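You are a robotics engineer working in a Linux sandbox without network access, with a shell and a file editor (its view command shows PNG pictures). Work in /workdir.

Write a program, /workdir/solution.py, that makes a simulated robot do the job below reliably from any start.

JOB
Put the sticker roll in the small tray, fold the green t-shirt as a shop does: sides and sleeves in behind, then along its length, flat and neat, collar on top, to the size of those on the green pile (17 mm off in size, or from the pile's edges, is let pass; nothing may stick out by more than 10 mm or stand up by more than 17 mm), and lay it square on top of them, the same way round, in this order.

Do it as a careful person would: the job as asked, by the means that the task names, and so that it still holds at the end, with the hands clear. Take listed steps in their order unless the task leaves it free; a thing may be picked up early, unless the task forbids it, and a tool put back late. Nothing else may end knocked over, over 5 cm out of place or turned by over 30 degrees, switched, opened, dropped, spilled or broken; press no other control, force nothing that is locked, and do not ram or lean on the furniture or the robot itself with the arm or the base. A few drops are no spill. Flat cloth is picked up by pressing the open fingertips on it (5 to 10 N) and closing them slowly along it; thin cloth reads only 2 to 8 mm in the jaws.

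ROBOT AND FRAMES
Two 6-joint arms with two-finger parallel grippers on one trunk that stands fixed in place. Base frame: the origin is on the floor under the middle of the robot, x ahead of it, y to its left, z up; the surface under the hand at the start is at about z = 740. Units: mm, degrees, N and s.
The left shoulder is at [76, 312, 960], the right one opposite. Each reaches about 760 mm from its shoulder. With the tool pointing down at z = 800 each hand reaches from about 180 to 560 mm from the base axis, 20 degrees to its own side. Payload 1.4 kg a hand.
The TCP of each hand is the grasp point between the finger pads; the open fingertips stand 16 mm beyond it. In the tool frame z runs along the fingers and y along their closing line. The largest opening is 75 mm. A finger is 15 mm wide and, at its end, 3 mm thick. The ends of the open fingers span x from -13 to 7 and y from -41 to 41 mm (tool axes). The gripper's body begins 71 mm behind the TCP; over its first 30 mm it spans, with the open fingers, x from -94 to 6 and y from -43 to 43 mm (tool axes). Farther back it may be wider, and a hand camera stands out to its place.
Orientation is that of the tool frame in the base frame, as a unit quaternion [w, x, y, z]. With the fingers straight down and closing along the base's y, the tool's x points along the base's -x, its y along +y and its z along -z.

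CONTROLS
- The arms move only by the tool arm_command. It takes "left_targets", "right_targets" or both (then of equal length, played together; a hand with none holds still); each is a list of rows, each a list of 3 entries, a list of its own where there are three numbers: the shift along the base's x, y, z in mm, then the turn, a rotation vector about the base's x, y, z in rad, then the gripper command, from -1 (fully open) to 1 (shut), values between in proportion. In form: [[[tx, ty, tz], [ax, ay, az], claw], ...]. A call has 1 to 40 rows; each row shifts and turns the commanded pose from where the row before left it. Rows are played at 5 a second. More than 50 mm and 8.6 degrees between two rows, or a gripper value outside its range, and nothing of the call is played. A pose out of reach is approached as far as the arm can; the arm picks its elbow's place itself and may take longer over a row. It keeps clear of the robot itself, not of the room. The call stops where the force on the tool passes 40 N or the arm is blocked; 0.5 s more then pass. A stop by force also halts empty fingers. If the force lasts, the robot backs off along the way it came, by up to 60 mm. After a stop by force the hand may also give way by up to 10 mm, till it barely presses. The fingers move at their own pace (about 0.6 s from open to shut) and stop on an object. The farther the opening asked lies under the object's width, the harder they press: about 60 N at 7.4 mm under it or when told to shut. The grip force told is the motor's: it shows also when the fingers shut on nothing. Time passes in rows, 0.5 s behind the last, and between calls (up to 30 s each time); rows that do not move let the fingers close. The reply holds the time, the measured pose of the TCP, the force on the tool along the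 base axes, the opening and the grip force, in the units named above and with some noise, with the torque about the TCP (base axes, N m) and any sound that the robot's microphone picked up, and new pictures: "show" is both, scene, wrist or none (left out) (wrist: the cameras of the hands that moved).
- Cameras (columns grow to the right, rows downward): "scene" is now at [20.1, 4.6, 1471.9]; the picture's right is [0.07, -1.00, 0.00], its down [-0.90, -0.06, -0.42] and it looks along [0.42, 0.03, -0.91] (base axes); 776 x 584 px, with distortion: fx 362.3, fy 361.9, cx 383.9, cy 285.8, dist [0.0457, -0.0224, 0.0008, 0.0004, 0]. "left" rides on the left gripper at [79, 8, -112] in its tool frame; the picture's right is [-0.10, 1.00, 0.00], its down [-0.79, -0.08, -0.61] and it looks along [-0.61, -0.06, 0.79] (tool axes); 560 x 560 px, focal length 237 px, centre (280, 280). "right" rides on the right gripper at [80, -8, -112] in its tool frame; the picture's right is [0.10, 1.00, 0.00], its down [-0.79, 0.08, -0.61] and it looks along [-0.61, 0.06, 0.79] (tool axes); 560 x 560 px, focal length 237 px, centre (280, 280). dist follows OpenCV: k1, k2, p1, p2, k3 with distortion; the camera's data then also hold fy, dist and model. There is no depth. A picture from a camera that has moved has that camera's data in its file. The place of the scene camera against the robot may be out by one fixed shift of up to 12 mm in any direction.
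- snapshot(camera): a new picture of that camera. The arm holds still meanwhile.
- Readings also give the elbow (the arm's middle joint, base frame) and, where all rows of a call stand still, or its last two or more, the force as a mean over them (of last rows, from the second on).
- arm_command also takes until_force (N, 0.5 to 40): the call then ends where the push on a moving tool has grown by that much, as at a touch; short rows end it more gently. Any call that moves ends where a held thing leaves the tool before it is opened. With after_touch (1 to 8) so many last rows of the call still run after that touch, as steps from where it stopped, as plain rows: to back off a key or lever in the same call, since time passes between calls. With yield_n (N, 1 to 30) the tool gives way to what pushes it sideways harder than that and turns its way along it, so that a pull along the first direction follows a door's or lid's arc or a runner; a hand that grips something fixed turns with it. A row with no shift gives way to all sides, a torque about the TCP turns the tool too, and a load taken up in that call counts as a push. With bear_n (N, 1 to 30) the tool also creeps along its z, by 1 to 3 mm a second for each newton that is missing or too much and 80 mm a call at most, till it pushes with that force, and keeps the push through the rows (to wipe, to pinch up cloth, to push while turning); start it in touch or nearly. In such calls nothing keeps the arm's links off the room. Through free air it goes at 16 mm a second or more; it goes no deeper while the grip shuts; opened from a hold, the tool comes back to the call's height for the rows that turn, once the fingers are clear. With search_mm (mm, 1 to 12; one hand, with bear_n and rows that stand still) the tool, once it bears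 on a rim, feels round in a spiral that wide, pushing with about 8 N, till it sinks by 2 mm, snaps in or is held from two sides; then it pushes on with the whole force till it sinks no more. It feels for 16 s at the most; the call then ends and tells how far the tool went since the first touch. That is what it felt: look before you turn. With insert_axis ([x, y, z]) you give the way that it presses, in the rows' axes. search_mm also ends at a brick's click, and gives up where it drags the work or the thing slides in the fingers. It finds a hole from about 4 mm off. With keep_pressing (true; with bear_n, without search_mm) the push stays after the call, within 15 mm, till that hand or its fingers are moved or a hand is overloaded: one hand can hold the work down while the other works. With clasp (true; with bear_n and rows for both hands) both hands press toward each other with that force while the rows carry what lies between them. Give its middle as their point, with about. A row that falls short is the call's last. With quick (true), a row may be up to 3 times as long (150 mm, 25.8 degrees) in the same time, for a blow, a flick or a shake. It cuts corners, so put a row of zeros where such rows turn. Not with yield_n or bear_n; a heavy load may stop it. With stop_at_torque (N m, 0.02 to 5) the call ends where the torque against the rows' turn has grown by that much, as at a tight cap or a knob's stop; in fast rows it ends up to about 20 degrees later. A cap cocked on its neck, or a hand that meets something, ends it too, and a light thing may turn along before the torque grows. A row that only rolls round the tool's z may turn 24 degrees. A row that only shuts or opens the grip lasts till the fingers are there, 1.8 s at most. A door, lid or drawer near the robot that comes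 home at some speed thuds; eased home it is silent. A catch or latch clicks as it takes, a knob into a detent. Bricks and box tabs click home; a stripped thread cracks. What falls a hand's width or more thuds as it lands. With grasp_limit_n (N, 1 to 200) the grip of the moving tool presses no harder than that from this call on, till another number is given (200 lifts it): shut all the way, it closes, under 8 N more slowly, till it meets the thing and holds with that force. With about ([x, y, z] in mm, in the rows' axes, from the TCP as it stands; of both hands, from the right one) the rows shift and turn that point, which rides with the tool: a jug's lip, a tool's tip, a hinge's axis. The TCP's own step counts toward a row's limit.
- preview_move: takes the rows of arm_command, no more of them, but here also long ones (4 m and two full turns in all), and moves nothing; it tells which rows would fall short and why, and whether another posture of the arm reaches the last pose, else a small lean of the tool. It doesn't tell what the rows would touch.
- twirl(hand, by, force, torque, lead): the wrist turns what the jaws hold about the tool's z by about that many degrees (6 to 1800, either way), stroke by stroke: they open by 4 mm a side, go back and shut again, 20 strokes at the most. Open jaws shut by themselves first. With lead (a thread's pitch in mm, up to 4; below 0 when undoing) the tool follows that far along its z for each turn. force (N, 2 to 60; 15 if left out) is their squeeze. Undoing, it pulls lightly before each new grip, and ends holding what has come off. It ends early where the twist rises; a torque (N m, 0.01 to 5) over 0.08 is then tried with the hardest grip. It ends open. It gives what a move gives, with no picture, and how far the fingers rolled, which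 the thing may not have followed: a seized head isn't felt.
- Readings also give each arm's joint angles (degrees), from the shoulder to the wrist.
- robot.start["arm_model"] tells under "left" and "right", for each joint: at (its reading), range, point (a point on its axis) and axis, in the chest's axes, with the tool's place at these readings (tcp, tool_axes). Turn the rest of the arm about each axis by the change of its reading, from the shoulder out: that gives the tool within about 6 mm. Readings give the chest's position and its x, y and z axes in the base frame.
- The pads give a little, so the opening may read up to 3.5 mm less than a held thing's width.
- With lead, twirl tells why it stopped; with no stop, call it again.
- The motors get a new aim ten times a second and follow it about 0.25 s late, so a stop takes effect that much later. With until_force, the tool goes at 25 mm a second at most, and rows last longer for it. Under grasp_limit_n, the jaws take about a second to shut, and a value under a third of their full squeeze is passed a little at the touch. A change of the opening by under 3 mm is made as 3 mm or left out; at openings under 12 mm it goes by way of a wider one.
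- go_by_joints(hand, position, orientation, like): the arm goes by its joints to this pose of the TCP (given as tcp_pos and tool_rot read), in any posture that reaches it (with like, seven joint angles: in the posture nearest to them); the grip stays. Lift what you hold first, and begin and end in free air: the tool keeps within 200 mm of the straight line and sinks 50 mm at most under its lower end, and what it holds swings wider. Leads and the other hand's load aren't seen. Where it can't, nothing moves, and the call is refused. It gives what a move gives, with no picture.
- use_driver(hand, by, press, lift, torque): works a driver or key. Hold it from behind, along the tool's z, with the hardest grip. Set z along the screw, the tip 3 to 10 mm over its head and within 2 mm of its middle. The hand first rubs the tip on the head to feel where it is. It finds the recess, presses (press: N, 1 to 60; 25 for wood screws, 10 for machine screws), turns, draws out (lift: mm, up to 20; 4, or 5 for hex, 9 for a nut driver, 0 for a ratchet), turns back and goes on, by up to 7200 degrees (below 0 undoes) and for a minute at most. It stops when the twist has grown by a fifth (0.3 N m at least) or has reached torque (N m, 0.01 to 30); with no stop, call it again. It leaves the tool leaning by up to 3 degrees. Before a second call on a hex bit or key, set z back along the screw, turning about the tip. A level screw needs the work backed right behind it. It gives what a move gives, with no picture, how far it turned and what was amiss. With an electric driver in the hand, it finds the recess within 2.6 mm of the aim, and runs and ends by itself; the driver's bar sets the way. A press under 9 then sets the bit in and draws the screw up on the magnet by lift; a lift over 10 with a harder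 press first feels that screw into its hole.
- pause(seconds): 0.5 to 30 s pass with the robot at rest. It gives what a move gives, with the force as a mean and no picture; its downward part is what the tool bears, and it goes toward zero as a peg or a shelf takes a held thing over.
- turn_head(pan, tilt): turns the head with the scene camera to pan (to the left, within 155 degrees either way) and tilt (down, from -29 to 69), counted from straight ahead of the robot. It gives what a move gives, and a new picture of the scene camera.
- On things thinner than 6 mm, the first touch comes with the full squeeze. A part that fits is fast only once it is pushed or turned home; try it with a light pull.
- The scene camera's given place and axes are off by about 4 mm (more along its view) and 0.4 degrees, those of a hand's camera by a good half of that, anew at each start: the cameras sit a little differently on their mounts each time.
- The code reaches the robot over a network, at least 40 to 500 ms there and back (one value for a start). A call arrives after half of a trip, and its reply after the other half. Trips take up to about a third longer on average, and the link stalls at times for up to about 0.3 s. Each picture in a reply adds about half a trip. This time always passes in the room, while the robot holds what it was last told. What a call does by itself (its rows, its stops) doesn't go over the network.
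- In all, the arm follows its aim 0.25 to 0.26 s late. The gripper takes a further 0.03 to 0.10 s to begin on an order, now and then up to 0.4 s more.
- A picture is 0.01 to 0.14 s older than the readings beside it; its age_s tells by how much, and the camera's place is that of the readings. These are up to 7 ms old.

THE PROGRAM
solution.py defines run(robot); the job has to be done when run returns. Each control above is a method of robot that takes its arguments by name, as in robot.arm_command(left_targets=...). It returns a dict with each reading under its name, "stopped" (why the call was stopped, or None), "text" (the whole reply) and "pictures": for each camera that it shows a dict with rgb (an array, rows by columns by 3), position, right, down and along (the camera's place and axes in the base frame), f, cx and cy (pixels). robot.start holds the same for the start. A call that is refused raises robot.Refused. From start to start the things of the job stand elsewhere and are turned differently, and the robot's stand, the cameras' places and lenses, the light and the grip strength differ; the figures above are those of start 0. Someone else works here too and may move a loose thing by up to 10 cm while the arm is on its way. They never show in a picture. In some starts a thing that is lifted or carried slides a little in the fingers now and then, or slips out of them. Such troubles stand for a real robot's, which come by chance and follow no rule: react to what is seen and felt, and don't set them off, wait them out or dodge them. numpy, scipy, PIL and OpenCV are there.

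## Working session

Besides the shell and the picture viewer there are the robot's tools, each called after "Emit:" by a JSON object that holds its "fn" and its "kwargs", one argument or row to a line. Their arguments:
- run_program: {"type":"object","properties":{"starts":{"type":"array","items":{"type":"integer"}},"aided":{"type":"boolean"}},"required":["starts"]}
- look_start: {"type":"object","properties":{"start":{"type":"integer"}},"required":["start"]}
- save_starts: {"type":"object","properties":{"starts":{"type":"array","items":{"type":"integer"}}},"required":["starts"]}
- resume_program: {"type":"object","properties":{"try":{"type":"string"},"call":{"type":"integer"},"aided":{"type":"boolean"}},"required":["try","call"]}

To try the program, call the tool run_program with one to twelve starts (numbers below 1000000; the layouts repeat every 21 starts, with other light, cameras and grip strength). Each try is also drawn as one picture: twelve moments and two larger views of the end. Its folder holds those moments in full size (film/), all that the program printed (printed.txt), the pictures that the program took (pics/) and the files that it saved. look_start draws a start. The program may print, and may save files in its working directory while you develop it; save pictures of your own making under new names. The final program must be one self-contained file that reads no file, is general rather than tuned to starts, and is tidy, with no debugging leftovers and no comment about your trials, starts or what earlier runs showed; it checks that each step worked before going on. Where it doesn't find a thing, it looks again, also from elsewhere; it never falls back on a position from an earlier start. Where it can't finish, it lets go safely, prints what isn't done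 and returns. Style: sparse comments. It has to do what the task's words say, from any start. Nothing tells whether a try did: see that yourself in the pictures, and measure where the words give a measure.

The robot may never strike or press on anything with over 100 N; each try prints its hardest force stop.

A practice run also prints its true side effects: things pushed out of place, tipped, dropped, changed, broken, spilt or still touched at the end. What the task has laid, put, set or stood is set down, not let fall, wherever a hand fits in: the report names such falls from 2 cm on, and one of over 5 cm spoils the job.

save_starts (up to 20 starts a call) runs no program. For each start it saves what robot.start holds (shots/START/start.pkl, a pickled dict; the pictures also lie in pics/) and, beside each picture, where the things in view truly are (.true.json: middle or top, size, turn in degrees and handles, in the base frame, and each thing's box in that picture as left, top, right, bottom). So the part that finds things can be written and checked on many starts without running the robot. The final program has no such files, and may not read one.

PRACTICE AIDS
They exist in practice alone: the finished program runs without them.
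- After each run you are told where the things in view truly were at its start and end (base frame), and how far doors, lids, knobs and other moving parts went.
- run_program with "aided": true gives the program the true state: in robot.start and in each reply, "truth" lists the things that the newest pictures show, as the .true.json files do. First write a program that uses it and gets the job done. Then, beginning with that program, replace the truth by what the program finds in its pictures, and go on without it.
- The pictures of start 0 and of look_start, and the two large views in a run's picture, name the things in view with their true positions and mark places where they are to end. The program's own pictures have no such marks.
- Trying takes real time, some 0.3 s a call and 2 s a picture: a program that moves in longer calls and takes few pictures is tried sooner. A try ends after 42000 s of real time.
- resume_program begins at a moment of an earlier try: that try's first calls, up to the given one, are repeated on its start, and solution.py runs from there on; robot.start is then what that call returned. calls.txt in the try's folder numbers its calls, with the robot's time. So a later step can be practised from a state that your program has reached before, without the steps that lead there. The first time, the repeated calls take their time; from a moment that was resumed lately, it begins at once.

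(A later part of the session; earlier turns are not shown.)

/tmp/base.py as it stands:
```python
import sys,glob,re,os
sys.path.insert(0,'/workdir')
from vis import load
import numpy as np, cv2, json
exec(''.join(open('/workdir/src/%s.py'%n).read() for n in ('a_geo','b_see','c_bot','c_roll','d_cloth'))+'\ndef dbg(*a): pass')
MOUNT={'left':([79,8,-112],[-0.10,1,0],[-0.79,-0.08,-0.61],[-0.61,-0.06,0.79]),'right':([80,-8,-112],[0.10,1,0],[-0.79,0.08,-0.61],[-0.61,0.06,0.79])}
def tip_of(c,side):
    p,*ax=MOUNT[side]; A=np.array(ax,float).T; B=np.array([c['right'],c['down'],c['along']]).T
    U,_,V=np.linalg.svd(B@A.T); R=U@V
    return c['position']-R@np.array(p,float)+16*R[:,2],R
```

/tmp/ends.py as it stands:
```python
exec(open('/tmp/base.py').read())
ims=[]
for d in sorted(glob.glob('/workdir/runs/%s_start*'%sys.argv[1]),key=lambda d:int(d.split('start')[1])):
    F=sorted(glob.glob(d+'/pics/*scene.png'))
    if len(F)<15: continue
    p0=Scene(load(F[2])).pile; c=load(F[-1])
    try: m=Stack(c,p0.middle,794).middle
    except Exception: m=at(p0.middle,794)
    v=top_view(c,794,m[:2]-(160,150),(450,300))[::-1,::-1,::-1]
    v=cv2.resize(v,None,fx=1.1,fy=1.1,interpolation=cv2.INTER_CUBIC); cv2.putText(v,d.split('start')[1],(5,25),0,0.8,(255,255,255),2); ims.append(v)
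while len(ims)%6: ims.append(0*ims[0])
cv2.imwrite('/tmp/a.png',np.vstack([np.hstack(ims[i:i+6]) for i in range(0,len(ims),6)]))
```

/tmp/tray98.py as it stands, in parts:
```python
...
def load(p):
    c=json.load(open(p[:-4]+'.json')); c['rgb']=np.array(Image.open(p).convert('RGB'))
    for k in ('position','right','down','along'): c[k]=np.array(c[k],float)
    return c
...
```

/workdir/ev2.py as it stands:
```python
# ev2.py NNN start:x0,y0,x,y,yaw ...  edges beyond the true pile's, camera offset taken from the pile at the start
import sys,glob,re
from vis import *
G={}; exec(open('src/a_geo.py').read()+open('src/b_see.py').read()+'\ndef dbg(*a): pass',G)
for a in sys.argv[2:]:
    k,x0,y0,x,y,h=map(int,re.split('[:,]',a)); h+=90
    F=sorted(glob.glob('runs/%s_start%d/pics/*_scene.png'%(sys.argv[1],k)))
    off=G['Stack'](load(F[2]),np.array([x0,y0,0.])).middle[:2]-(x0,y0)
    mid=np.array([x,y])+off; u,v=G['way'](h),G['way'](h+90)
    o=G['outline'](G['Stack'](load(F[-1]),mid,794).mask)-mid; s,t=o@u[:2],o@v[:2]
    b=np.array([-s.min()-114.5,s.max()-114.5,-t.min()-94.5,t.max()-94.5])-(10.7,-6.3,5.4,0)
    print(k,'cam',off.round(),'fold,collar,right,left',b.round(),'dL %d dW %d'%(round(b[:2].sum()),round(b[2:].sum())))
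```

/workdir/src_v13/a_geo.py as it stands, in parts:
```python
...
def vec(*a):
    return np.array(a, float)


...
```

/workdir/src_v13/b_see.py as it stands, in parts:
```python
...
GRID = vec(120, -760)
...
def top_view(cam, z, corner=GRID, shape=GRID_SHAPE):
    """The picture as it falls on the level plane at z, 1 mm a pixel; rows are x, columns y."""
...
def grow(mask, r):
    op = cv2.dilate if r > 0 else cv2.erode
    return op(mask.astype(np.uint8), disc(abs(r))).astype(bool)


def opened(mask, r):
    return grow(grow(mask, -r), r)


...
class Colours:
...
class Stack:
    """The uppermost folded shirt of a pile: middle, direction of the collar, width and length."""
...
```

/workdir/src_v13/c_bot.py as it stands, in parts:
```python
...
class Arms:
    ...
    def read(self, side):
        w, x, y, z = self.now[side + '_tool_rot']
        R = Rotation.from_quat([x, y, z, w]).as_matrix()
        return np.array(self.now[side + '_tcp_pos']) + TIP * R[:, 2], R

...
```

Emit:
{"fn": "run_program", "kwargs": {
  "starts": [139,140,141,142,143,144,145,146,147,148,149,150]
}}

```text
start 139: the program ran to its end; ended at 350 s after 272 calls; force stops 0; side effects: none; picture: runs/055_start139/film.png
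truly, at the start (base frame, mm): sticker roll middle [349.0, 299.0, 754.0], turned -109.0 degrees; prize dish top [639.0, -322.0, 744.0], turned -177.0 degrees; green t-shirt middle [421.0, 31.0, 742.0], its own corners (two of the hem, then the upper outer ends) [[559.0, 281.0, 742.0], [228.0, 241.0, 742.0], [184.0, -113.0, 743.0], [686.0, -53.0, 743.0]], the middle of its top edge [446.0, -171.0, 742.0], 100% lying open; folded green t-shirt middle [437.0, -323.0, 771.0], turned -86.0 degrees; folded green t-shirt middle [435.0, -319.0, 750.0], turned -89.0 degrees
truly, at the end (base frame, mm): sticker roll middle [637.0, -323.0, 758.0], turned 171.0 degrees; prize dish top [639.0, -322.0, 744.0], turned -177.0 degrees; green t-shirt middle [420.0, -308.0, 792.0], its own corners (two of the hem, then the upper outer ends) [[516.0, -293.0, 786.0], [494.0, -349.0, 791.0], [483.0, -266.0, 792.0], [493.0, -341.0, 796.0]], the middle of its top edge [536.0, -302.0, 783.0], 29% lying open; folded green t-shirt middle [430.0, -310.0, 771.0], turned -88.0 degrees; folded green t-shirt middle [434.0, -312.0, 750.0], turned -89.0 degrees
Done.

start 140: the program ran to its end; ended at 382 s after 292 calls; force stops 0; side effects: none; picture: runs/055_start140/film.png
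truly, at the start (base frame, mm): sticker roll middle [501.0, 201.0, 754.0], turned -74.0 degrees; prize dish top [650.0, -519.0, 744.0], turned 174.0 degrees; green t-shirt middle [487.0, -137.0, 742.0], its own corners (two of the hem, then the upper outer ends) [[661.0, 90.0, 742.0], [328.0, 100.0, 742.0], [232.0, -244.0, 743.0], [736.0, -259.0, 743.0]], the middle of its top edge [481.0, -339.0, 742.0], 100% lying open; folded green t-shirt middle [446.0, -491.0, 771.0], turned -96.0 degrees; folded green t-shirt middle [445.0, -489.0, 750.0], turned -99.0 degrees
truly, at the end (base frame, mm): sticker roll middle [653.0, -523.0, 758.0], turned -159.0 degrees; prize dish top [650.0, -519.0, 744.0], turned 174.0 degrees; green t-shirt middle [422.0, -490.0, 793.0], its own corners (two of the hem, then the upper outer ends) [[517.0, -467.0, 784.0], [497.0, -517.0, 790.0], [482.0, -435.0, 795.0], [474.0, -551.0, 796.0]], the middle of its top edge [531.0, -483.0, 783.0], 27% lying open; folded green t-shirt middle [435.0, -490.0, 771.0], turned -94.0 degrees; folded green t-shirt middle [438.0, -486.0, 750.0], turned -95.0 degrees
Trying again: the roll slipped out of the fingers.
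Done.

start 141: the program ran to its end; ended at 438 s after 272 calls; force stops 0; side effects: none; picture: runs/055_start141/film.png
truly, at the start (base frame, mm): sticker roll middle [477.0, 339.0, 754.0], turned 177.0 degrees; prize dish top [601.0, -375.0, 744.0], turned 168.0 degrees; green t-shirt middle [447.0, 44.0, 742.0], its own corners (two of the hem, then the upper outer ends) [[618.0, 272.0, 742.0], [285.0, 279.0, 742.0], [192.0, -66.0, 743.0], [697.0, -76.0, 743.0]], the middle of its top edge [443.0, -159.0, 742.0], 100% lying open; folded green t-shirt middle [394.0, -313.0, 771.0], turned -96.0 degrees; folded green t-shirt middle [392.0, -311.0, 750.0], turned -98.0 degrees; small tray middle [601.0, -375.0, 751.0], turned 168.0 degrees
truly, at the end (base frame, mm): sticker roll middle [608.0, -376.0, 758.0], turned 87.0 degrees; prize dish top [601.0, -375.0, 744.0], turned 168.0 degrees; green t-shirt middle [382.0, -313.0, 793.0], its own corners (two of the hem, then the upper outer ends) [[471.0, -273.0, 788.0], [483.0, -338.0, 787.0], [436.0, -253.0, 794.0], [427.0, -375.0, 795.0]], the middle of its top edge [491.0, -308.0, 783.0], 26% lying open; folded green t-shirt middle [391.0, -313.0, 771.0], turned -91.0 degrees; folded green t-shirt middle [395.0, -307.0, 750.0], turned -92.0 degrees; small tray middle [601.0, -375.0, 751.0], turned 168.0 degrees
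Done.

start 142: the program ran to its end; ended at 417 s after 270 calls; force stops 0; side effects: none; picture: runs/055_start142/film.png
truly, at the start (base frame, mm): sticker roll middle [454.0, 321.0, 754.0], turned 3.0 degrees; prize dish top [642.0, -269.0, 744.0], turned -175.0 degrees; green t-shirt middle [419.0, 39.0, 742.0], its own corners (two of the hem, then the upper outer ends) [[548.0, 294.0, 742.0], [219.0, 243.0, 742.0], [186.0, -112.0, 743.0], [685.0, -36.0, 743.0]], the middle of its top edge [449.0, -161.0, 742.0], 100% lying open; folded green t-shirt middle [430.0, -314.0, 771.0], turned -75.0 degrees; folded green t-shirt middle [429.0, -305.0, 750.0], turned -78.0 degrees; small tray middle [642.0, -269.0, 751.0], turned -175.0 degrees
truly, at the end (base frame, mm): sticker roll middle [643.0, -270.0, 758.0], turned -73.0 degrees; prize dish top [642.0, -269.0, 744.0], turned -175.0 degrees; green t-shirt middle [417.0, -310.0, 793.0], its own corners (two of the hem, then the upper outer ends) [[505.0, -258.0, 786.0], [497.0, -318.0, 791.0], [465.0, -231.0, 793.0], [467.0, -359.0, 796.0]], the middle of its top edge [530.0, -290.0, 783.0], 26% lying open; folded green t-shirt middle [427.0, -310.0, 771.0], turned -79.0 degrees; folded green t-shirt middle [427.0, -304.0, 750.0], turned -80.0 degrees
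Not done in full: the shirt lies on the pile, but seems 19 mm off its size or edges.

start 143: the program ran to its end; ended at 357 s after 262 calls; force stops 0; side effects: none; picture: runs/055_start143/film.png
truly, at the start (base frame, mm): sticker roll middle [498.0, 348.0, 754.0], turned -116.0 degrees; prize dish top [597.0, -317.0, 744.0], turned 174.0 degrees; green t-shirt middle [438.0, 66.0, 742.0], its own corners (two of the hem, then the upper outer ends) [[613.0, 291.0, 742.0], [280.0, 304.0, 742.0], [181.0, -39.0, 743.0], [685.0, -59.0, 743.0]], the middle of its top edge [430.0, -137.0, 742.0], 100% lying open; folded green t-shirt middle [383.0, -299.0, 771.0], turned -109.0 degrees; folded green t-shirt middle [382.0, -298.0, 750.0], turned -112.0 degrees; small tray middle [597.0, -317.0, 751.0], turned 174.0 degrees
truly, at the end (base frame, mm): sticker roll middle [594.0, -321.0, 758.0], turned 162.0 degrees; prize dish top [597.0, -317.0, 744.0], turned 174.0 degrees; green t-shirt middle [368.0, -291.0, 792.0], its own corners (two of the hem, then the upper outer ends) [[464.0, -281.0, 788.0], [441.0, -336.0, 789.0], [442.0, -244.0, 792.0], [402.0, -354.0, 796.0]], the middle of its top edge [482.0, -328.0, 783.0], 28% lying open; folded green t-shirt middle [384.0, -299.0, 771.0], turned -109.0 degrees; folded green t-shirt middle [384.0, -300.0, 750.0], turned -109.0 degrees
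Done.

start 144: the program ran to its end; ended at 325 s after 270 calls; force stops 0; side effects: none; picture: runs/055_start144/film.png
truly, at the start (base frame, mm): sticker roll middle [405.0, 351.0, 754.0], turned -90.0 degrees; prize dish top [640.0, -318.0, 744.0], turned -173.0 degrees; green t-shirt middle [412.0, 42.0, 742.0], its own corners (two of the hem, then the upper outer ends) [[540.0, 297.0, 742.0], [211.0, 245.0, 742.0], [181.0, -111.0, 743.0], [679.0, -32.0, 743.0]], the middle of its top edge [444.0, -158.0, 742.0], 100% lying open; folded green t-shirt middle [433.0, -318.0, 771.0], turned -79.0 degrees; folded green t-shirt middle [433.0, -311.0, 750.0], turned -81.0 degrees
truly, at the end (base frame, mm): sticker roll middle [644.0, -322.0, 758.0], turned -180.0 degrees; prize dish top [640.0, -318.0, 744.0], turned -173.0 degrees; green t-shirt middle [418.0, -308.0, 792.0], its own corners (two of the hem, then the upper outer ends) [[503.0, -247.0, 786.0], [511.0, -313.0, 789.0], [478.0, -250.0, 795.0], [479.0, -357.0, 798.0]], the middle of its top edge [530.0, -310.0, 783.0], 27% lying open; folded green t-shirt middle [424.0, -307.0, 771.0], turned -80.0 degrees; folded green t-shirt middle [428.0, -307.0, 750.0], turned -82.0 degrees
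Done.

start 145: the program ran to its end; ended at 375 s after 275 calls; force stops 0; side effects: none; picture: runs/055_start145/film.png
truly, at the start (base frame, mm): sticker roll middle [358.0, 361.0, 754.0], turned -148.0 degrees; prize dish top [657.0, -239.0, 744.0], turned -175.0 degrees; green t-shirt middle [427.0, 90.0, 742.0], its own corners (two of the hem, then the upper outer ends) [[555.0, 345.0, 742.0], [226.0, 293.0, 742.0], [196.0, -63.0, 743.0], [694.0, 17.0, 743.0]], the middle of its top edge [459.0, -110.0, 742.0], 100% lying open; folded green t-shirt middle [462.0, -289.0, 771.0], turned -82.0 degrees; folded green t-shirt middle [461.0, -284.0, 750.0], turned -84.0 degrees
truly, at the end (base frame, mm): sticker roll middle [665.0, -238.0, 758.0], turned 125.0 degrees; prize dish top [657.0, -239.0, 744.0], turned -175.0 degrees; green t-shirt middle [435.0, -235.0, 793.0], its own corners (two of the hem, then the upper outer ends) [[497.0, -165.0, 788.0], [547.0, -239.0, 790.0], [461.0, -152.0, 793.0], [486.0, -269.0, 795.0]], the middle of its top edge [547.0, -207.0, 783.0], 27% lying open; folded green t-shirt middle [447.0, -240.0, 771.0], turned -79.0 degrees; folded green t-shirt middle [450.0, -237.0, 750.0], turned -82.0 degrees
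Trying again: the pile has been moved.
Trying again: the pile has been moved.
Trying again: the pile has been moved.
Stopped: the pile has been moved. Not done: leaving the pile in its place, the last check.

start 146: the program ran to its end; ended at 346 s after 281 calls; force stops 0; side effects: none; picture: runs/055_start146/film.png
truly, at the start (base frame, mm): sticker roll middle [454.0, 275.0, 754.0], turned 110.0 degrees; green t-shirt middle [422.0, -35.0, 742.0], its own corners (two of the hem, then the upper outer ends) [[576.0, 206.0, 742.0], [244.0, 188.0, 742.0], [177.0, -163.0, 743.0], [681.0, -135.0, 743.0]], the middle of its top edge [433.0, -237.0, 742.0], 100% lying open; folded green t-shirt middle [411.0, -398.0, 771.0], turned -85.0 degrees; folded green t-shirt middle [411.0, -391.0, 750.0], turned -88.0 degrees
truly, at the end (base frame, mm): sticker roll middle [617.0, -388.0, 758.0], turned 9.0 degrees; prize dish top [615.0, -391.0, 744.0], turned -180.0 degrees; green t-shirt middle [402.0, -388.0, 793.0], its own corners (two of the hem, then the upper outer ends) [[480.0, -346.0, 789.0], [490.0, -402.0, 789.0], [446.0, -317.0, 800.0], [466.0, -428.0, 795.0]], the middle of its top edge [511.0, -367.0, 783.0], 27% lying open; folded green t-shirt middle [414.0, -389.0, 771.0], turned -83.0 degrees; folded green t-shirt middle [417.0, -384.0, 750.0], turned -84.0 degrees
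Trying again: the fingers missed the roll.
Done.

start 147: the program ran to its end; ended at 354 s after 268 calls; force stops 0; side effects: none; picture: runs/055_start147/film.png
truly, at the start (base frame, mm): sticker roll middle [529.0, 326.0, 754.0], turned 89.0 degrees; prize dish top [611.0, -279.0, 744.0], turned 167.0 degrees; green t-shirt middle [449.0, 52.0, 742.0], its own corners (two of the hem, then the upper outer ends) [[615.0, 283.0, 742.0], [282.0, 283.0, 742.0], [196.0, -63.0, 743.0], [701.0, -63.0, 743.0]], the middle of its top edge [448.0, -151.0, 742.0], 100% lying open; folded green t-shirt middle [395.0, -293.0, 771.0], turned -88.0 degrees; folded green t-shirt middle [396.0, -287.0, 750.0], turned -91.0 degrees; small tray middle [611.0, -279.0, 751.0], turned 167.0 degrees
truly, at the end (base frame, mm): sticker roll middle [620.0, -273.0, 758.0], turned 8.0 degrees; prize dish top [611.0, -279.0, 744.0], turned 167.0 degrees; green t-shirt middle [383.0, -287.0, 792.0], its own corners (two of the hem, then the upper outer ends) [[483.0, -224.0, 786.0], [471.0, -317.0, 788.0], [430.0, -219.0, 794.0], [435.0, -334.0, 797.0]], the middle of its top edge [498.0, -277.0, 783.0], 28% lying open; folded green t-shirt middle [395.0, -289.0, 771.0], turned -87.0 degrees; folded green t-shirt middle [398.0, -283.0, 750.0], turned -88.0 degrees
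Done.

start 148: the program ran to its end; ended at 386 s after 270 calls; force stops 0; side effects: none; picture: runs/055_start148/film.png
truly, at the start (base frame, mm): sticker roll middle [339.0, 261.0, 754.0], turned 170.0 degrees; prize dish top [627.0, -376.0, 744.0], turned -180.0 degrees; green t-shirt middle [427.0, -12.0, 742.0], its own corners (two of the hem, then the upper outer ends) [[577.0, 231.0, 742.0], [245.0, 208.0, 742.0], [184.0, -144.0, 743.0], [687.0, -109.0, 743.0]], the middle of its top edge [442.0, -214.0, 742.0], 100% lying open; folded green t-shirt middle [424.0, -375.0, 771.0], turned -83.0 degrees; folded green t-shirt middle [424.0, -367.0, 750.0], turned -86.0 degrees
truly, at the end (base frame, mm): sticker roll middle [628.0, -378.0, 758.0], turned 87.0 degrees; prize dish top [627.0, -376.0, 744.0], turned -180.0 degrees; green t-shirt middle [405.0, -366.0, 794.0], its own corners (two of the hem, then the upper outer ends) [[495.0, -294.0, 783.0], [497.0, -385.0, 787.0], [459.0, -313.0, 791.0], [452.0, -418.0, 800.0]], the middle of its top edge [515.0, -355.0, 783.0], 27% lying open; folded green t-shirt middle [420.0, -364.0, 771.0], turned -83.0 degrees; folded green t-shirt middle [425.0, -359.0, 750.0], turned -83.0 degrees
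Done.

start 149: the program ran to its end; ended at 404 s after 262 calls; force stops 0; side effects: none; picture: runs/055_start149/film.png
truly, at the start (base frame, mm): sticker roll middle [323.0, 312.0, 754.0], turned 46.0 degrees; prize dish top [631.0, -318.0, 744.0], turned -167.0 degrees; green t-shirt middle [405.0, 5.0, 742.0], its own corners (two of the hem, then the upper outer ends) [[526.0, 264.0, 742.0], [198.0, 202.0, 742.0], [179.0, -155.0, 743.0], [675.0, -60.0, 743.0]], the middle of its top edge [443.0, -194.0, 742.0], 100% lying open; folded green t-shirt middle [423.0, -343.0, 771.0], turned -85.0 degrees; folded green t-shirt middle [421.0, -342.0, 750.0], turned -88.0 degrees; small tray middle [631.0, -318.0, 751.0], turned -167.0 degrees
truly, at the end (base frame, mm): sticker roll middle [639.0, -316.0, 758.0], turned -36.0 degrees; prize dish top [631.0, -318.0, 744.0], turned -167.0 degrees; green t-shirt middle [410.0, -330.0, 793.0], its own corners (two of the hem, then the upper outer ends) [[480.0, -291.0, 792.0], [503.0, -338.0, 787.0], [437.0, -256.0, 799.0], [467.0, -373.0, 796.0]], the middle of its top edge [515.0, -313.0, 783.0], 26% lying open; folded green t-shirt middle [420.0, -331.0, 771.0], turned -81.0 degrees; folded green t-shirt middle [425.0, -332.0, 750.0], turned -82.0 degrees
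Done.

start 150: the program ran to its end; ended at 306 s after 240 calls; force stops 0; side effects: none; picture: runs/055_start150/film.png
truly, at the start (base frame, mm): sticker roll middle [402.0, 421.0, 754.0], turned 55.0 degrees; prize dish top [621.0, -303.0, 744.0], turned 170.0 degrees; green t-shirt middle [415.0, 85.0, 742.0], its own corners (two of the hem, then the upper outer ends) [[553.0, 335.0, 742.0], [222.0, 295.0, 742.0], [178.0, -59.0, 743.0], [679.0, 1.0, 743.0]], the middle of its top edge [439.0, -116.0, 742.0], 100% lying open; folded green t-shirt middle [406.0, -259.0, 771.0], turned -86.0 degrees; folded green t-shirt middle [405.0, -256.0, 750.0], turned -89.0 degrees
truly, at the end (base frame, mm): sticker roll middle [624.0, -306.0, 758.0], turned -40.0 degrees; prize dish top [621.0, -303.0, 744.0], turned 170.0 degrees; green t-shirt middle [394.0, -275.0, 795.0], its own corners (two of the hem, then the upper outer ends) [[470.0, -221.0, 786.0], [506.0, -335.0, 783.0], [449.0, -220.0, 787.0], [448.0, -291.0, 798.0]], the middle of its top edge [502.0, -248.0, 783.0], 27% lying open; folded green t-shirt middle [402.0, -261.0, 771.0], turned -86.0 degrees; folded green t-shirt middle [403.0, -257.0, 750.0], turned -89.0 degrees
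Done.
```

```bash
cd /workdir; python3 ev2.py 055 139:437,-323,430,-310,-88 140:446,-491,435,-490,-94 141:394,-313,391,-313,-91 142:430,-314,427,-310,-79 143:383,-299,384,-299,-109 144:433,-318,424,-307,-80 145:462,-289,447,-240,-79 146:411,-398,414,-389,-83 147:395,-293,395,-289,-87 148:424,-375,420,-364,-83 149:423,-343,420,-331,-81 150:406,-259,402,-261,-86; python3 /tmp/ends.py 055
```

```text
139 cam [-3. 10.] fold,collar,right,left [-4.  7.  1. 11.] dL 3 dW 12
140 cam [-1.  0.] fold,collar,right,left [-5. -5. -5.  5.] dL -10 dW 0
141 cam [12. -7.] fold,collar,right,left [-4.  9. -6. -5.] dL 5 dW -12
142 cam [0. 3.] fold,collar,right,left [-10.   8.  -8. -13.] dL -2 dW -22
143 cam [-2.  3.] fold,collar,right,left [ -4.  -1. -10.  -0.] dL -5 dW -10
144 cam [ 5. -2.] fold,collar,right,left [ -6.   9.  -2. -13.] dL 4 dW -15Traceback (most recent call last):
  File "/workdir/ev2.py", line 10, in <module>
    o=G['outline'](G['Stack'](load(F[-1]),mid,794).mask)-mid; s,t=o@u[:2],o@v[:2]
                   ~~~~~~~~~~^^^^^^^^^^^^^^^^^^^^^
  File "<string>", line 520, in __init__
  File "<string>", line 417, in __init__
Failed: the print on a shirt does not show
```

View /tmp/a.png

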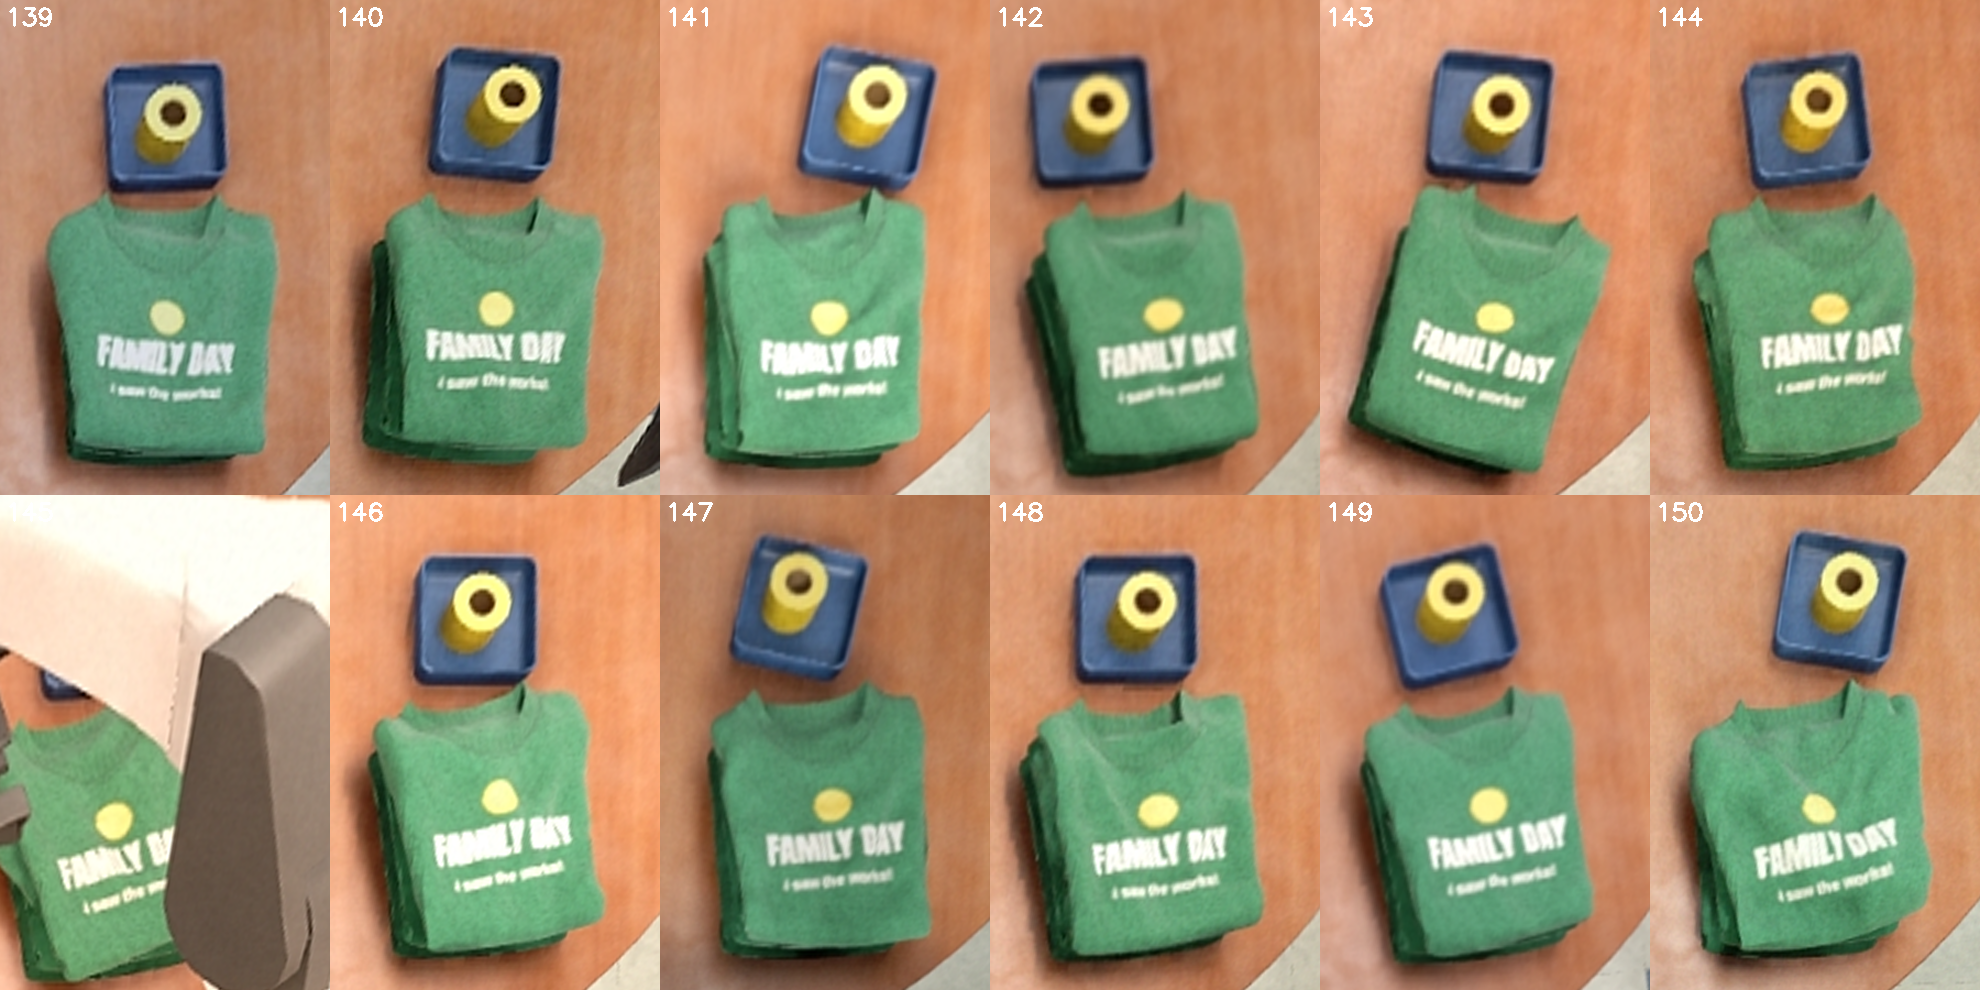

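```bash
cd /workdir; python3 ev2.py 055 146:411,-398,414,-389,-83 147:395,-293,395,-289,-87 148:424,-375,420,-364,-83 149:423,-343,420,-331,-81 150:406,-259,402,-261,-86; tail -40 runs/055_start145/calls.txt | cut -c1-200; ls runs/055_start145/pics | grep scene.png | tr '\n' ' '; cat /tmp/base.py
```

```text
146 cam [10. -2.] fold,collar,right,left [-3. -4. -5.  2.] dL -7 dW -4
147 cam [  2. -10.] fold,collar,right,left [-3.  3. -7.  4.] dL -1 dW -3
148 cam [ 9. 11.] fold,collar,right,left [-4. -2.  0. -8.] dL -6 dW -8
149 cam [ 2. 10.] fold,collar,right,left [-5. -1. -7. -1.] dL -7 dW -8
150 cam [9. 5.] fold,collar,right,left [-2.  1.  9.  5.] dL -1 dW 14
236 316.1 s arm_command
237 317.4 s arm_command
238 318.6 s arm_command
239 318.7 s preview_move
240 320.8 s arm_command
241 322.1 s arm_command
242 323.3 s arm_command
243 323.4 s preview_move
244 325.4 s arm_command
245 326.6 s arm_command
246 327.9 s arm_command
247 328.1 s preview_move
248 329.1 s arm_command
249 329.2 s preview_move
250 333.3 s arm_command
251 333.4 s snapshot
252 333.8 s snapshot
253 334.2 s preview_move
254 338.4 s arm_command
255 339.8 s arm_command
256 340.1 s preview_move
257 344.1 s arm_command
258 344.2 s snapshot
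259 344.6 s preview_move
260 348.8 s arm_command
261 350.0 s arm_command
262 350.1 s preview_move
263 354.2 s arm_command
264 354.3 s snapshot
265 354.7 s preview_move
266 358.9 s arm_command
267 360.3 s arm_command
268 360.4 s preview_move
269 364.4 s arm_command
270 364.6 s snapshot
271 364.9 s preview_move
272 369.2 s arm_command
273 370.5 s arm_command
274 370.7 s preview_move
275 374.7 s arm_command
000_scene.png 005_scene.png 006_scene.png 034_scene.png 065_scene.png 066_scene.png 070_scene.png 072_scene.png 094_scene.png 098_scene.png 100_scene.png 121_scene.png 122_scene.png 124_scene.png 134_scene.png 135_scene.png 136_scene.png 140_scene.png 142_scene.png 152_scene.png 154_scene.png 183_scene.png 187_scene.png 277_scene.png 278_scene.png 280_scene.png 284_scene.png 286_scene.png 290_scene.png 292_scene.png 296_scene.png 298_scene.png import sys,glob,re,os
sys.path.insert(0,'/workdir')
from vis import load
import numpy as np, cv2, json
exec(''.join(open('/workdir/src/%s.py'%n).read() for n in ('a_geo','b_see','c_bot','c_roll','d_cloth'))+'\ndef dbg(*a): pass')
MOUNT={'left':([79,8,-112],[-0.10,1,0],[-0.79,-0.08,-0.61],[-0.61,-0.06,0.79]),'right':([80,-8,-112],[0.10,1,0],[-0.79,0.08,-0.61],[-0.61,0.06,0.79])}
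def tip_of(c,side):
    p,*ax=MOUNT[side]; A=np.array(ax,float).T; B=np.array([c['right'],c['down'],c['along']]).T
    U,_,V=np.linalg.svd(B@A.T); R=U@V
    return c['position']-R@np.array(p,float)+16*R[:,2],R
```

View /workdir/runs/055_start145/film.png

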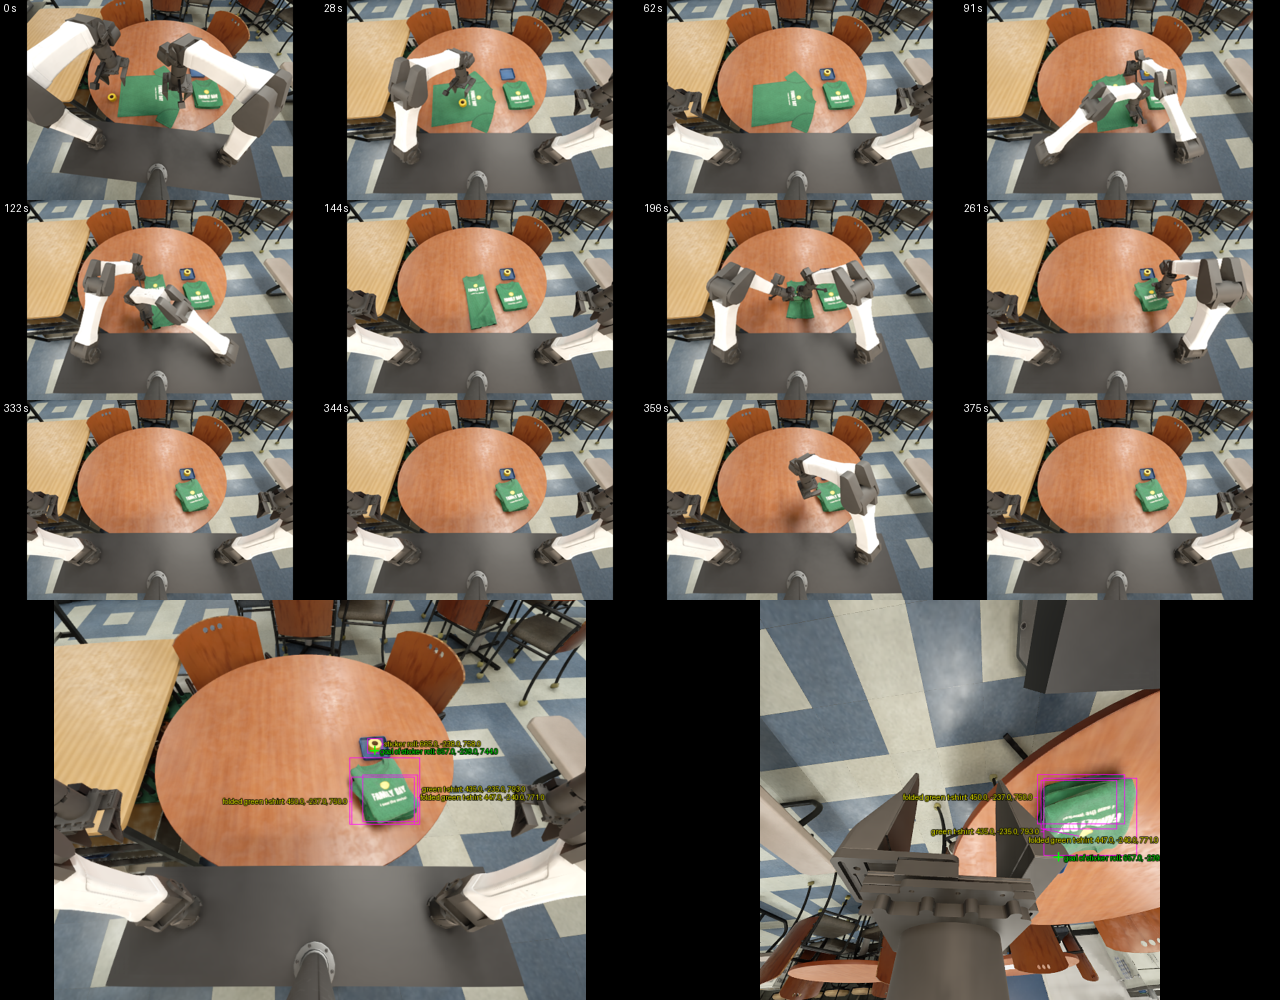

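```bash
cd /workdir; cat > /tmp/v1.py <<'E'
exec(open('/tmp/base.py').read())
d='runs/055_start145/pics/'
p=Stack(load(d+'278_scene.png'),vec(447,-240,0),794)
cam=load(d+'280_scene.png'); z=794; mask=p.mask
rgb=top_view(cam,z); colours=Colours(rgb)
table = colours.wood & grow(mask, 60)
print(table.sum(), np.median(colours.light[table]), np.median(colours.hue[table]), np.percentile(colours.hue[table],[5,25,50,75,95]))
bare = table & (colours.light > 0.6 * np.median(colours.light[table]))
bare &= colours.hue < 0.7 * np.median(colours.hue[table])
b=opened(bare, 2) & grow(mask, -8); print(b.sum(), np.median(colours.hue[b]), np.median(rgb[b],0))
c0=Colours(top_view(load(d+'278_scene.png'),z)); t0=c0.wood&grow(mask,60); print('before',np.median(c0.hue[t0]),np.median(c0.light[t0]))
print('whole', np.median(colours.hue[colours.wood]), np.median(rgb[colours.wood],0))
o=rgb.copy(); o[table]=(0,0,255); o[b]=(255,0,0)
i,j=(p.middle[:2]-GRID).astype(int)
sl=np.s_[i-200:i+220,j-200:j+200]
cv2.imwrite('/tmp/a.png',cv2.resize(np.hstack([x[sl][::-1,::-1,::-1] for x in (top_view(load(d+'278_scene.png'),z),rgb,o)]),None,fx=1.5,fy=1.5))
E
python3 /tmp/v1.py; grep -n "vacated" src/*.py
```

```text
42335 85.78491 -0.09306122 [-0.23365095 -0.17518196 -0.09306122 -0.08587155 -0.08097855]
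3028 -0.08610308 [99. 81. 67.]
before -0.20464557 162.837
whole -0.22700244 [219. 131.  83.]
src/b_see.py:119:def vacated(cam, mask, z):
src/d_cloth.py:51:        if vacated(arms.now['pictures']['scene'], shirt.mask, shirt.z):
src/d_cloth.py:170:    if vacated(arms.now['pictures']['scene'], pile.mask, pile.middle[2]):
src/d_cloth.py:250:        if not vacated(arms.now['pictures']['scene'], pile.mask, pile.middle[2]):
src/d_cloth.py:265:    if vacated(arms.now['pictures']['scene'], pile.mask, pile.middle[2]):
```

View /tmp/a.png

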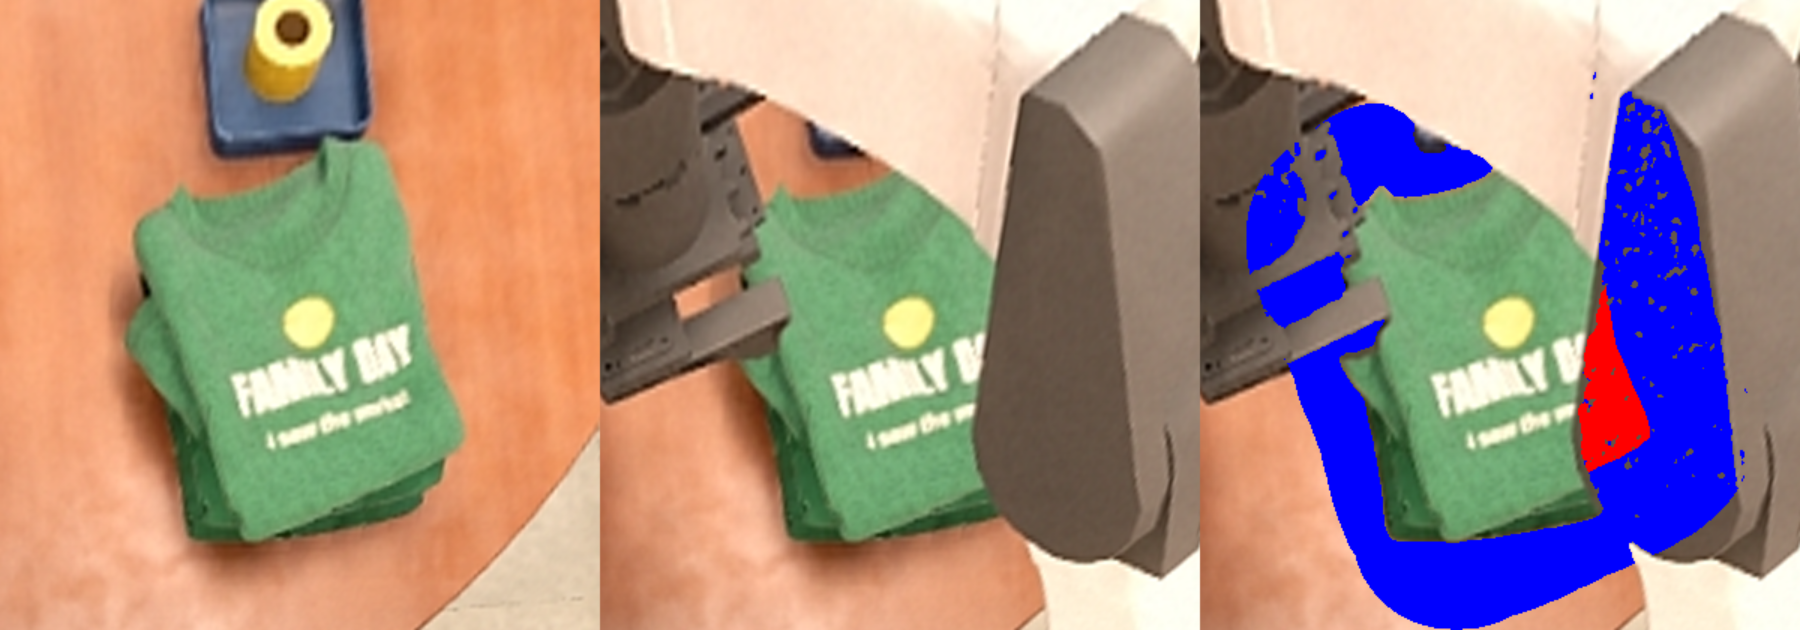

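```bash
cd /workdir; for d in runs/055_start*; do echo $d $(ls $d/pics | grep scene.png | sed 's/_scene.png//' | tr '\n' ' '); done; cat src/c_bot.py
```

```text
runs/055_start139 000 005 006 034 066 067 071 073 095 099 101 122 123 125 135 136 137 141 143 153 155 184 188 194 286 287 289 298 299
runs/055_start140 000 003 004 032 058 089 090 094 096 118 122 124 145 146 148 158 159 160 164 166 176 178 207 211 217 308 309 311 320 321
runs/055_start141 000 003 004 036 069 070 074 076 098 102 104 125 126 128 138 139 140 144 146 156 158 187 191 197 288 289 291 300 301
runs/055_start142 000 005 006 035 066 067 071 073 095 099 101 122 123 125 135 136 137 141 143 153 155 184 188 194 286 287 289 298 299
runs/055_start143 000 003 004 032 061 062 066 068 090 094 096 117 118 120 130 131 132 136 138 148 150 179 183 275 276 278 287 288
runs/055_start144 000 003 004 032 063 064 068 070 092 096 098 119 120 122 132 133 134 138 140 150 152 181 185 191 283 284 286 295 296
runs/055_start145 000 005 006 034 065 066 070 072 094 098 100 121 122 124 134 135 136 140 142 152 154 183 187 277 278 280 284 286 290 292 296 298
runs/055_start146 000 003 004 024 052 083 084 088 090 112 116 118 139 140 142 152 153 154 158 160 170 172 201 205 296 297 299 308 309
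runs/055_start147 000 003 004 032 061 062 066 068 090 094 096 117 118 120 130 131 132 136 138 148 150 179 183 189 281 282 284 293 294
runs/055_start148 000 003 004 033 066 067 071 073 095 099 101 122 123 125 135 136 137 141 143 153 155 184 188 194 285 286 288 297 298
runs/055_start149 000 003 004 033 066 067 071 073 095 099 101 122 123 125 135 136 137 141 143 153 155 184 188 278 279 281 290 291
runs/055_start150 000 003 004 032 061 062 066 068 090 094 096 117 118 119 120 124 126 136 138 167 171 263 264 265


# ---------------------------------------------------------------- moving

GAZES = (0, 60), (0, 60), (-15, 62), (15, 62), (0, 50), (0, 68)


def claw(mm):
    return float(np.clip(1 - mm / 37.5, -1, 1))


def trailing(side, lag, before, after, gain=1.0):
    """How far friction keeps the joints, and so the fingertips, behind their command after a move."""
    J = joint_motions(side, *after)
    motion = np.linalg.lstsq(J, np.r_[after[0] - before[0], turn_between(after[1], before[1])], rcond=None)[0]
    lag = np.clip(lag + gain * motion, -FRICTION, FRICTION)
    return lag, J @ lag


def homeward(side, tip):
    """The orientation with the fingers down and the camera toward the shoulder."""
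    return tool(heading(SHOULDER[side] - tip))


class Arms:
    """Moves the fingertips in the scene camera's frame, allowing for each arm's last measured error."""

    def __init__(self, robot):
        self.robot = robot
        self.now = robot.start
        self.grip = {s: 1.0 if self.now[s + '_gripper_force'] > 20 else claw(self.width(s)) for s in SIDES}
        self.calibration = Calibration()
        self.blocks = {}
        self.gaze = None
        self.aim = {s: self.read(s) for s in SIDES}
        self.lag = {s: np.zeros(6) for s in SIDES}

    def width(self, side):
        return self.now[side + '_gripper_width']

    def read(self, side):
        w, x, y, z = self.now[side + '_tool_rot']
        R = Rotation.from_quat([x, y, z, w]).as_matrix()
        return np.array(self.now[side + '_tcp_pos']) + TIP * R[:, 2], R

    def pose(self, side):
        tip, R = self.read(side)
        error = self.calibration.error(side, tip, R)
        return tip + error[:3], spin(error[3:]) @ R

    def view(self, side):
        """The hand camera's newest picture, the fingertips' place as read, and the error about that place."""
        tip, R = self.read(side)
        return self.now['pictures'].get(side) or self.picture(side), tip, self.calibration.error(side, tip, R, True)

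    def camera(self, side):
        return moved(*self.view(side))

    def fit(self, tips, wanted, before=None, **options):
        errors = {s: self.calibration.error(s, tips[s], (before or wanted)[s]) for s in tips}
        return fit_hands(tips, wanted, errors, self.blocks.values(), before, **options)

    def ground(self, p, margin):
        """Height of the tallest thing within this margin of the place."""
        tops = [top[2] for top, u, length, width in self.blocks.values()
                if abs((p - top) @ u) < length / 2 + margin and abs((p - top) @ np.cross(UP, u)) < width / 2 + margin]
        return max(tops, default=TABLE)

    def play(self, rows, **options):
        """Plays the rows and tells how many of them were completed."""
        count = len(next(iter(rows.values())))
        show = options.pop('show', None)
        for i in range(0, count, 40):
            extra = {'show': show} if show and i + 40 >= count else {}
            self.now = self.robot.arm_command(**{s + '_targets': r[i:i + 40] for s, r in rows.items()}, **options, **extra)
            cut = self.now['stopped'] or ''.join(re.findall(r'out of reach.*', self.now['text']))
            for s, part in rows.items():
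                for shift, turn, self.grip[s] in part[i:i + 40]:
                    tip, R = self.aim[s]
                    self.aim[s] = tip + shift + TIP * (spin(turn) @ R - R)[:, 2], spin(turn) @ R
                    self.lag[s] = trailing(s, self.lag[s], (tip, R), self.aim[s])[0]
                if cut:
                    self.lag[s] = np.zeros(6)
                    self.recall(s)
            if cut:
                dbg_state(self, rows, options)
                return i + int((re.findall(r'row (\d+)', cut) or [1])[0]) - 1
        dbg_state(self, rows, options)
        return count

    def recall(self, side):
        """Reckons the commanded pose from the reading, where the robot has changed it by itself."""
        seen = self.read(side)
        self.aim[side] = as_read(*seen, -joint_motions(side, *seen) @ self.lag[side])

    def rows(self, route, step, turn, opening):
        """Rows through the poses of the route, and the number of rows up to each pose."""
        state, lag, reached, ends = dict(self.aim), dict(self.lag), {s: self.read(s) for s in SIDES}, []
        rows = {s: [] for s in route[0]}
        for poses in route:
            legs = {}
            for s, pose in poses.items():
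                goal = as_read(*pose, self.calibration.error(s, *pose))
                lag[s], lead = trailing(s, lag[s], reached[s], goal, 4)
                (tip0, R0), (tip, R) = state[s], as_read(*goal, -lead)
                state[s], reached[s] = (tip, R), goal
                legs[s] = tip - TIP * R[:, 2] - tip0 + TIP * R0[:, 2], turn_between(R, R0)
            n = int(max(max(np.linalg.norm(d) / step, np.degrees(np.linalg.norm(r)) / turn) for d, r in legs.values())) + 1
            for s, (d, r) in legs.items():
                rows[s] += [[(d / n).tolist(), (r / n).tolist(), self.grip[s] if opening is None else claw(opening)]] * n
            ends.append(len(rows[s]))
        return rows, ends

    def carry(self, stations, step=45.0, turn=8.0, opening=None, level=False, rest=0, **options):
        """stations: for each one the fingertips' places and the orientations wanted there."""
        for spare in (8, 13, 19, 26):
            before, route = {s: self.pose(s)[1] for s in stations[0][0]}, []
            for tips, wanted in stations:
                poses = self.fit(tips, wanted, before, level=level, spare=spare)
                dbg_off(poses, wanted)
                before = {s: R for s, (_, R) in poses.items()}
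                route.append(poses)
            rows, ends = self.rows(route, step, turn, opening)
            preview = self.robot.preview_move(**{s + '_targets': r[:40] for s, r in rows.items()})['text']
            if spare < 26 and 'fall short' in preview:
                dbg('  preview', spare, preview[:260])
                continue
            rows = {s: r + [[[0, 0, 0], [0, 0, 0], r[-1][2]]] * rest for s, r in rows.items()}
            done = self.play(rows, **options)
            dbg('    miss', [(self.pose(s)[0] - p).round().astype(int).tolist() for s, (p, _) in route[-1].items()])
            if done >= ends[-1]:
                return
            if 'force' in (self.now['stopped'] or ''):
                raise Failed('a hand met something on its way')
            stations = [station for station, end in zip(stations, ends) if end > done]
        raise Failed('a place is out of reach')

    def move(self, poses, **options):
        self.carry([({s: p for s, (p, _) in poses.items()}, {s: R for s, (_, R) in poses.items()})], **options)

    def trace(self, side, tips, R, **options):
        self.carry([({side: tip}, {side: R}) for tip in tips], **options)

    def travel(self, poses, **options):
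        """Through free air, the wrists turning the way that their joints allow."""
        legs = {}
        for s, (tip, R) in poses.items():
            tip0, R0 = self.pose(s)
            legs[s] = tip0, tip, *(turn_between(homeward(s, p).T @ Q, np.eye(3)) for p, Q in ((tip0, R0), (tip, R)))
        n = int(max(max(np.linalg.norm(b - a) / 88, np.degrees(np.linalg.norm(q - p)) / 22)
                    for a, b, p, q in legs.values())) + 1
        stations = []
        for f in np.arange(1, n + 1) / n:
            tips = {s: a + (b - a) * f for s, (a, b, _, _) in legs.items()}
            stations.append((tips, {s: homeward(s, tips[s]) @ spin(p + (q - p) * f) for s, (_, _, p, q) in legs.items()}))
        self.carry(stations, **options)

    def nudge(self, motions, openings, **options):
        """Moves the command of each hand by a shift of its fingertips and a turn, in one row for each opening."""
        rows = {}
        for s, m in motions.items():
            m = np.r_[m, 0, 0, 0][:6] / len(openings)
            shift = m[:3] - TIP * np.cross(m[3:], self.read(s)[1][:, 2])
            rows[s] = [[shift.tolist(), m[3:].tolist(), claw(mm)] for mm in openings]
        self.play(rows, **options)

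    def fingers(self, sides, openings, **options):
        self.nudge({s: np.zeros(3) for s in sides}, openings, **options)

    def picture(self, camera):
        return self.robot.snapshot(camera=camera)['pictures'][camera]

    def locate(self, side, measure):
        """Improves the calibration by what the hand's camera shows."""
        found = measure(*self.view(side))
        if found:
            self.calibration.add(side, *self.read(side), *found)

    def touched(self, side, z):
        """Improves the calibration by the known height of what the fingertips bear on."""
        tip, R = self.read(side)
        for _ in range(3):
            self.calibration.add(side, tip, R, np.eye(6)[2:3], vec(z - tip[2]), False)

    def park(self, sides=SIDES):
        goal = {s: vec(230, 520 * np.sign(SHOULDER[s][1]), 930) for s in sides}
        sides = [s for s in sides if np.linalg.norm(self.pose(s)[0] - goal[s]) > 40]
        if not sides:
            return
        now = {s: self.pose(s) for s in sides}
        if any(tip[2] < 860 for tip, _ in now.values()):
            self.move({s: (at(tip + 40 * unit(at(SHOULDER[s] - tip, 0)) * (tip[0] > 420), max(tip[2], 880)), R)
                       for s, (tip, R) in now.items()})
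        if len(now) == 2 and np.linalg.norm(now['left'][0] - now['right'][0]) < 300:
            self.move({s: (self.pose(s)[0] + way(90) * 90 * np.sign(SHOULDER[s][1]), self.pose(s)[1]) for s in sides})
        self.travel({s: (goal[s], tool(180 + 10 * np.sign(goal[s][1]))) for s in sides})

    def look(self, find):
        """What `find` makes of a picture of the scene camera with the arms aside, from other directions too if need be."""
        self.park()
        for pan, tilt in GAZES:
            if (pan, tilt) != self.gaze:
                self.now, self.gaze = self.robot.turn_head(pan=pan, tilt=tilt), (pan, tilt)
            try:
                cam = self.picture('scene')
                dbg_pic('map' + TAG[0], cam)
                return find(cam)
            except (Failed, ValueError) as e:
                dbg('LOOK failed', e)
                trouble = e
        raise trouble

    def set_down(self):
        """Lowers what the hands hold, lets it go and takes them away."""
        holding = {s: self.pose(s) for s in SIDES if self.grip[s] > 0.9 and self.width(s) > 1}
        try:
            if holding:
                drop = max(0, min(tip[2] - self.ground(tip, 30) - 25 for tip, _ in holding.values()))
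                self.move({s: (tip - drop * UP, R) for s, (tip, R) in holding.items()}, step=15)
        except (Failed, self.robot.Refused) as e:
            print(f'Could not lower the hands all the way: {e}.')
        self.fingers(SIDES, [70], grasp_limit_n=200)
        self.park()
```

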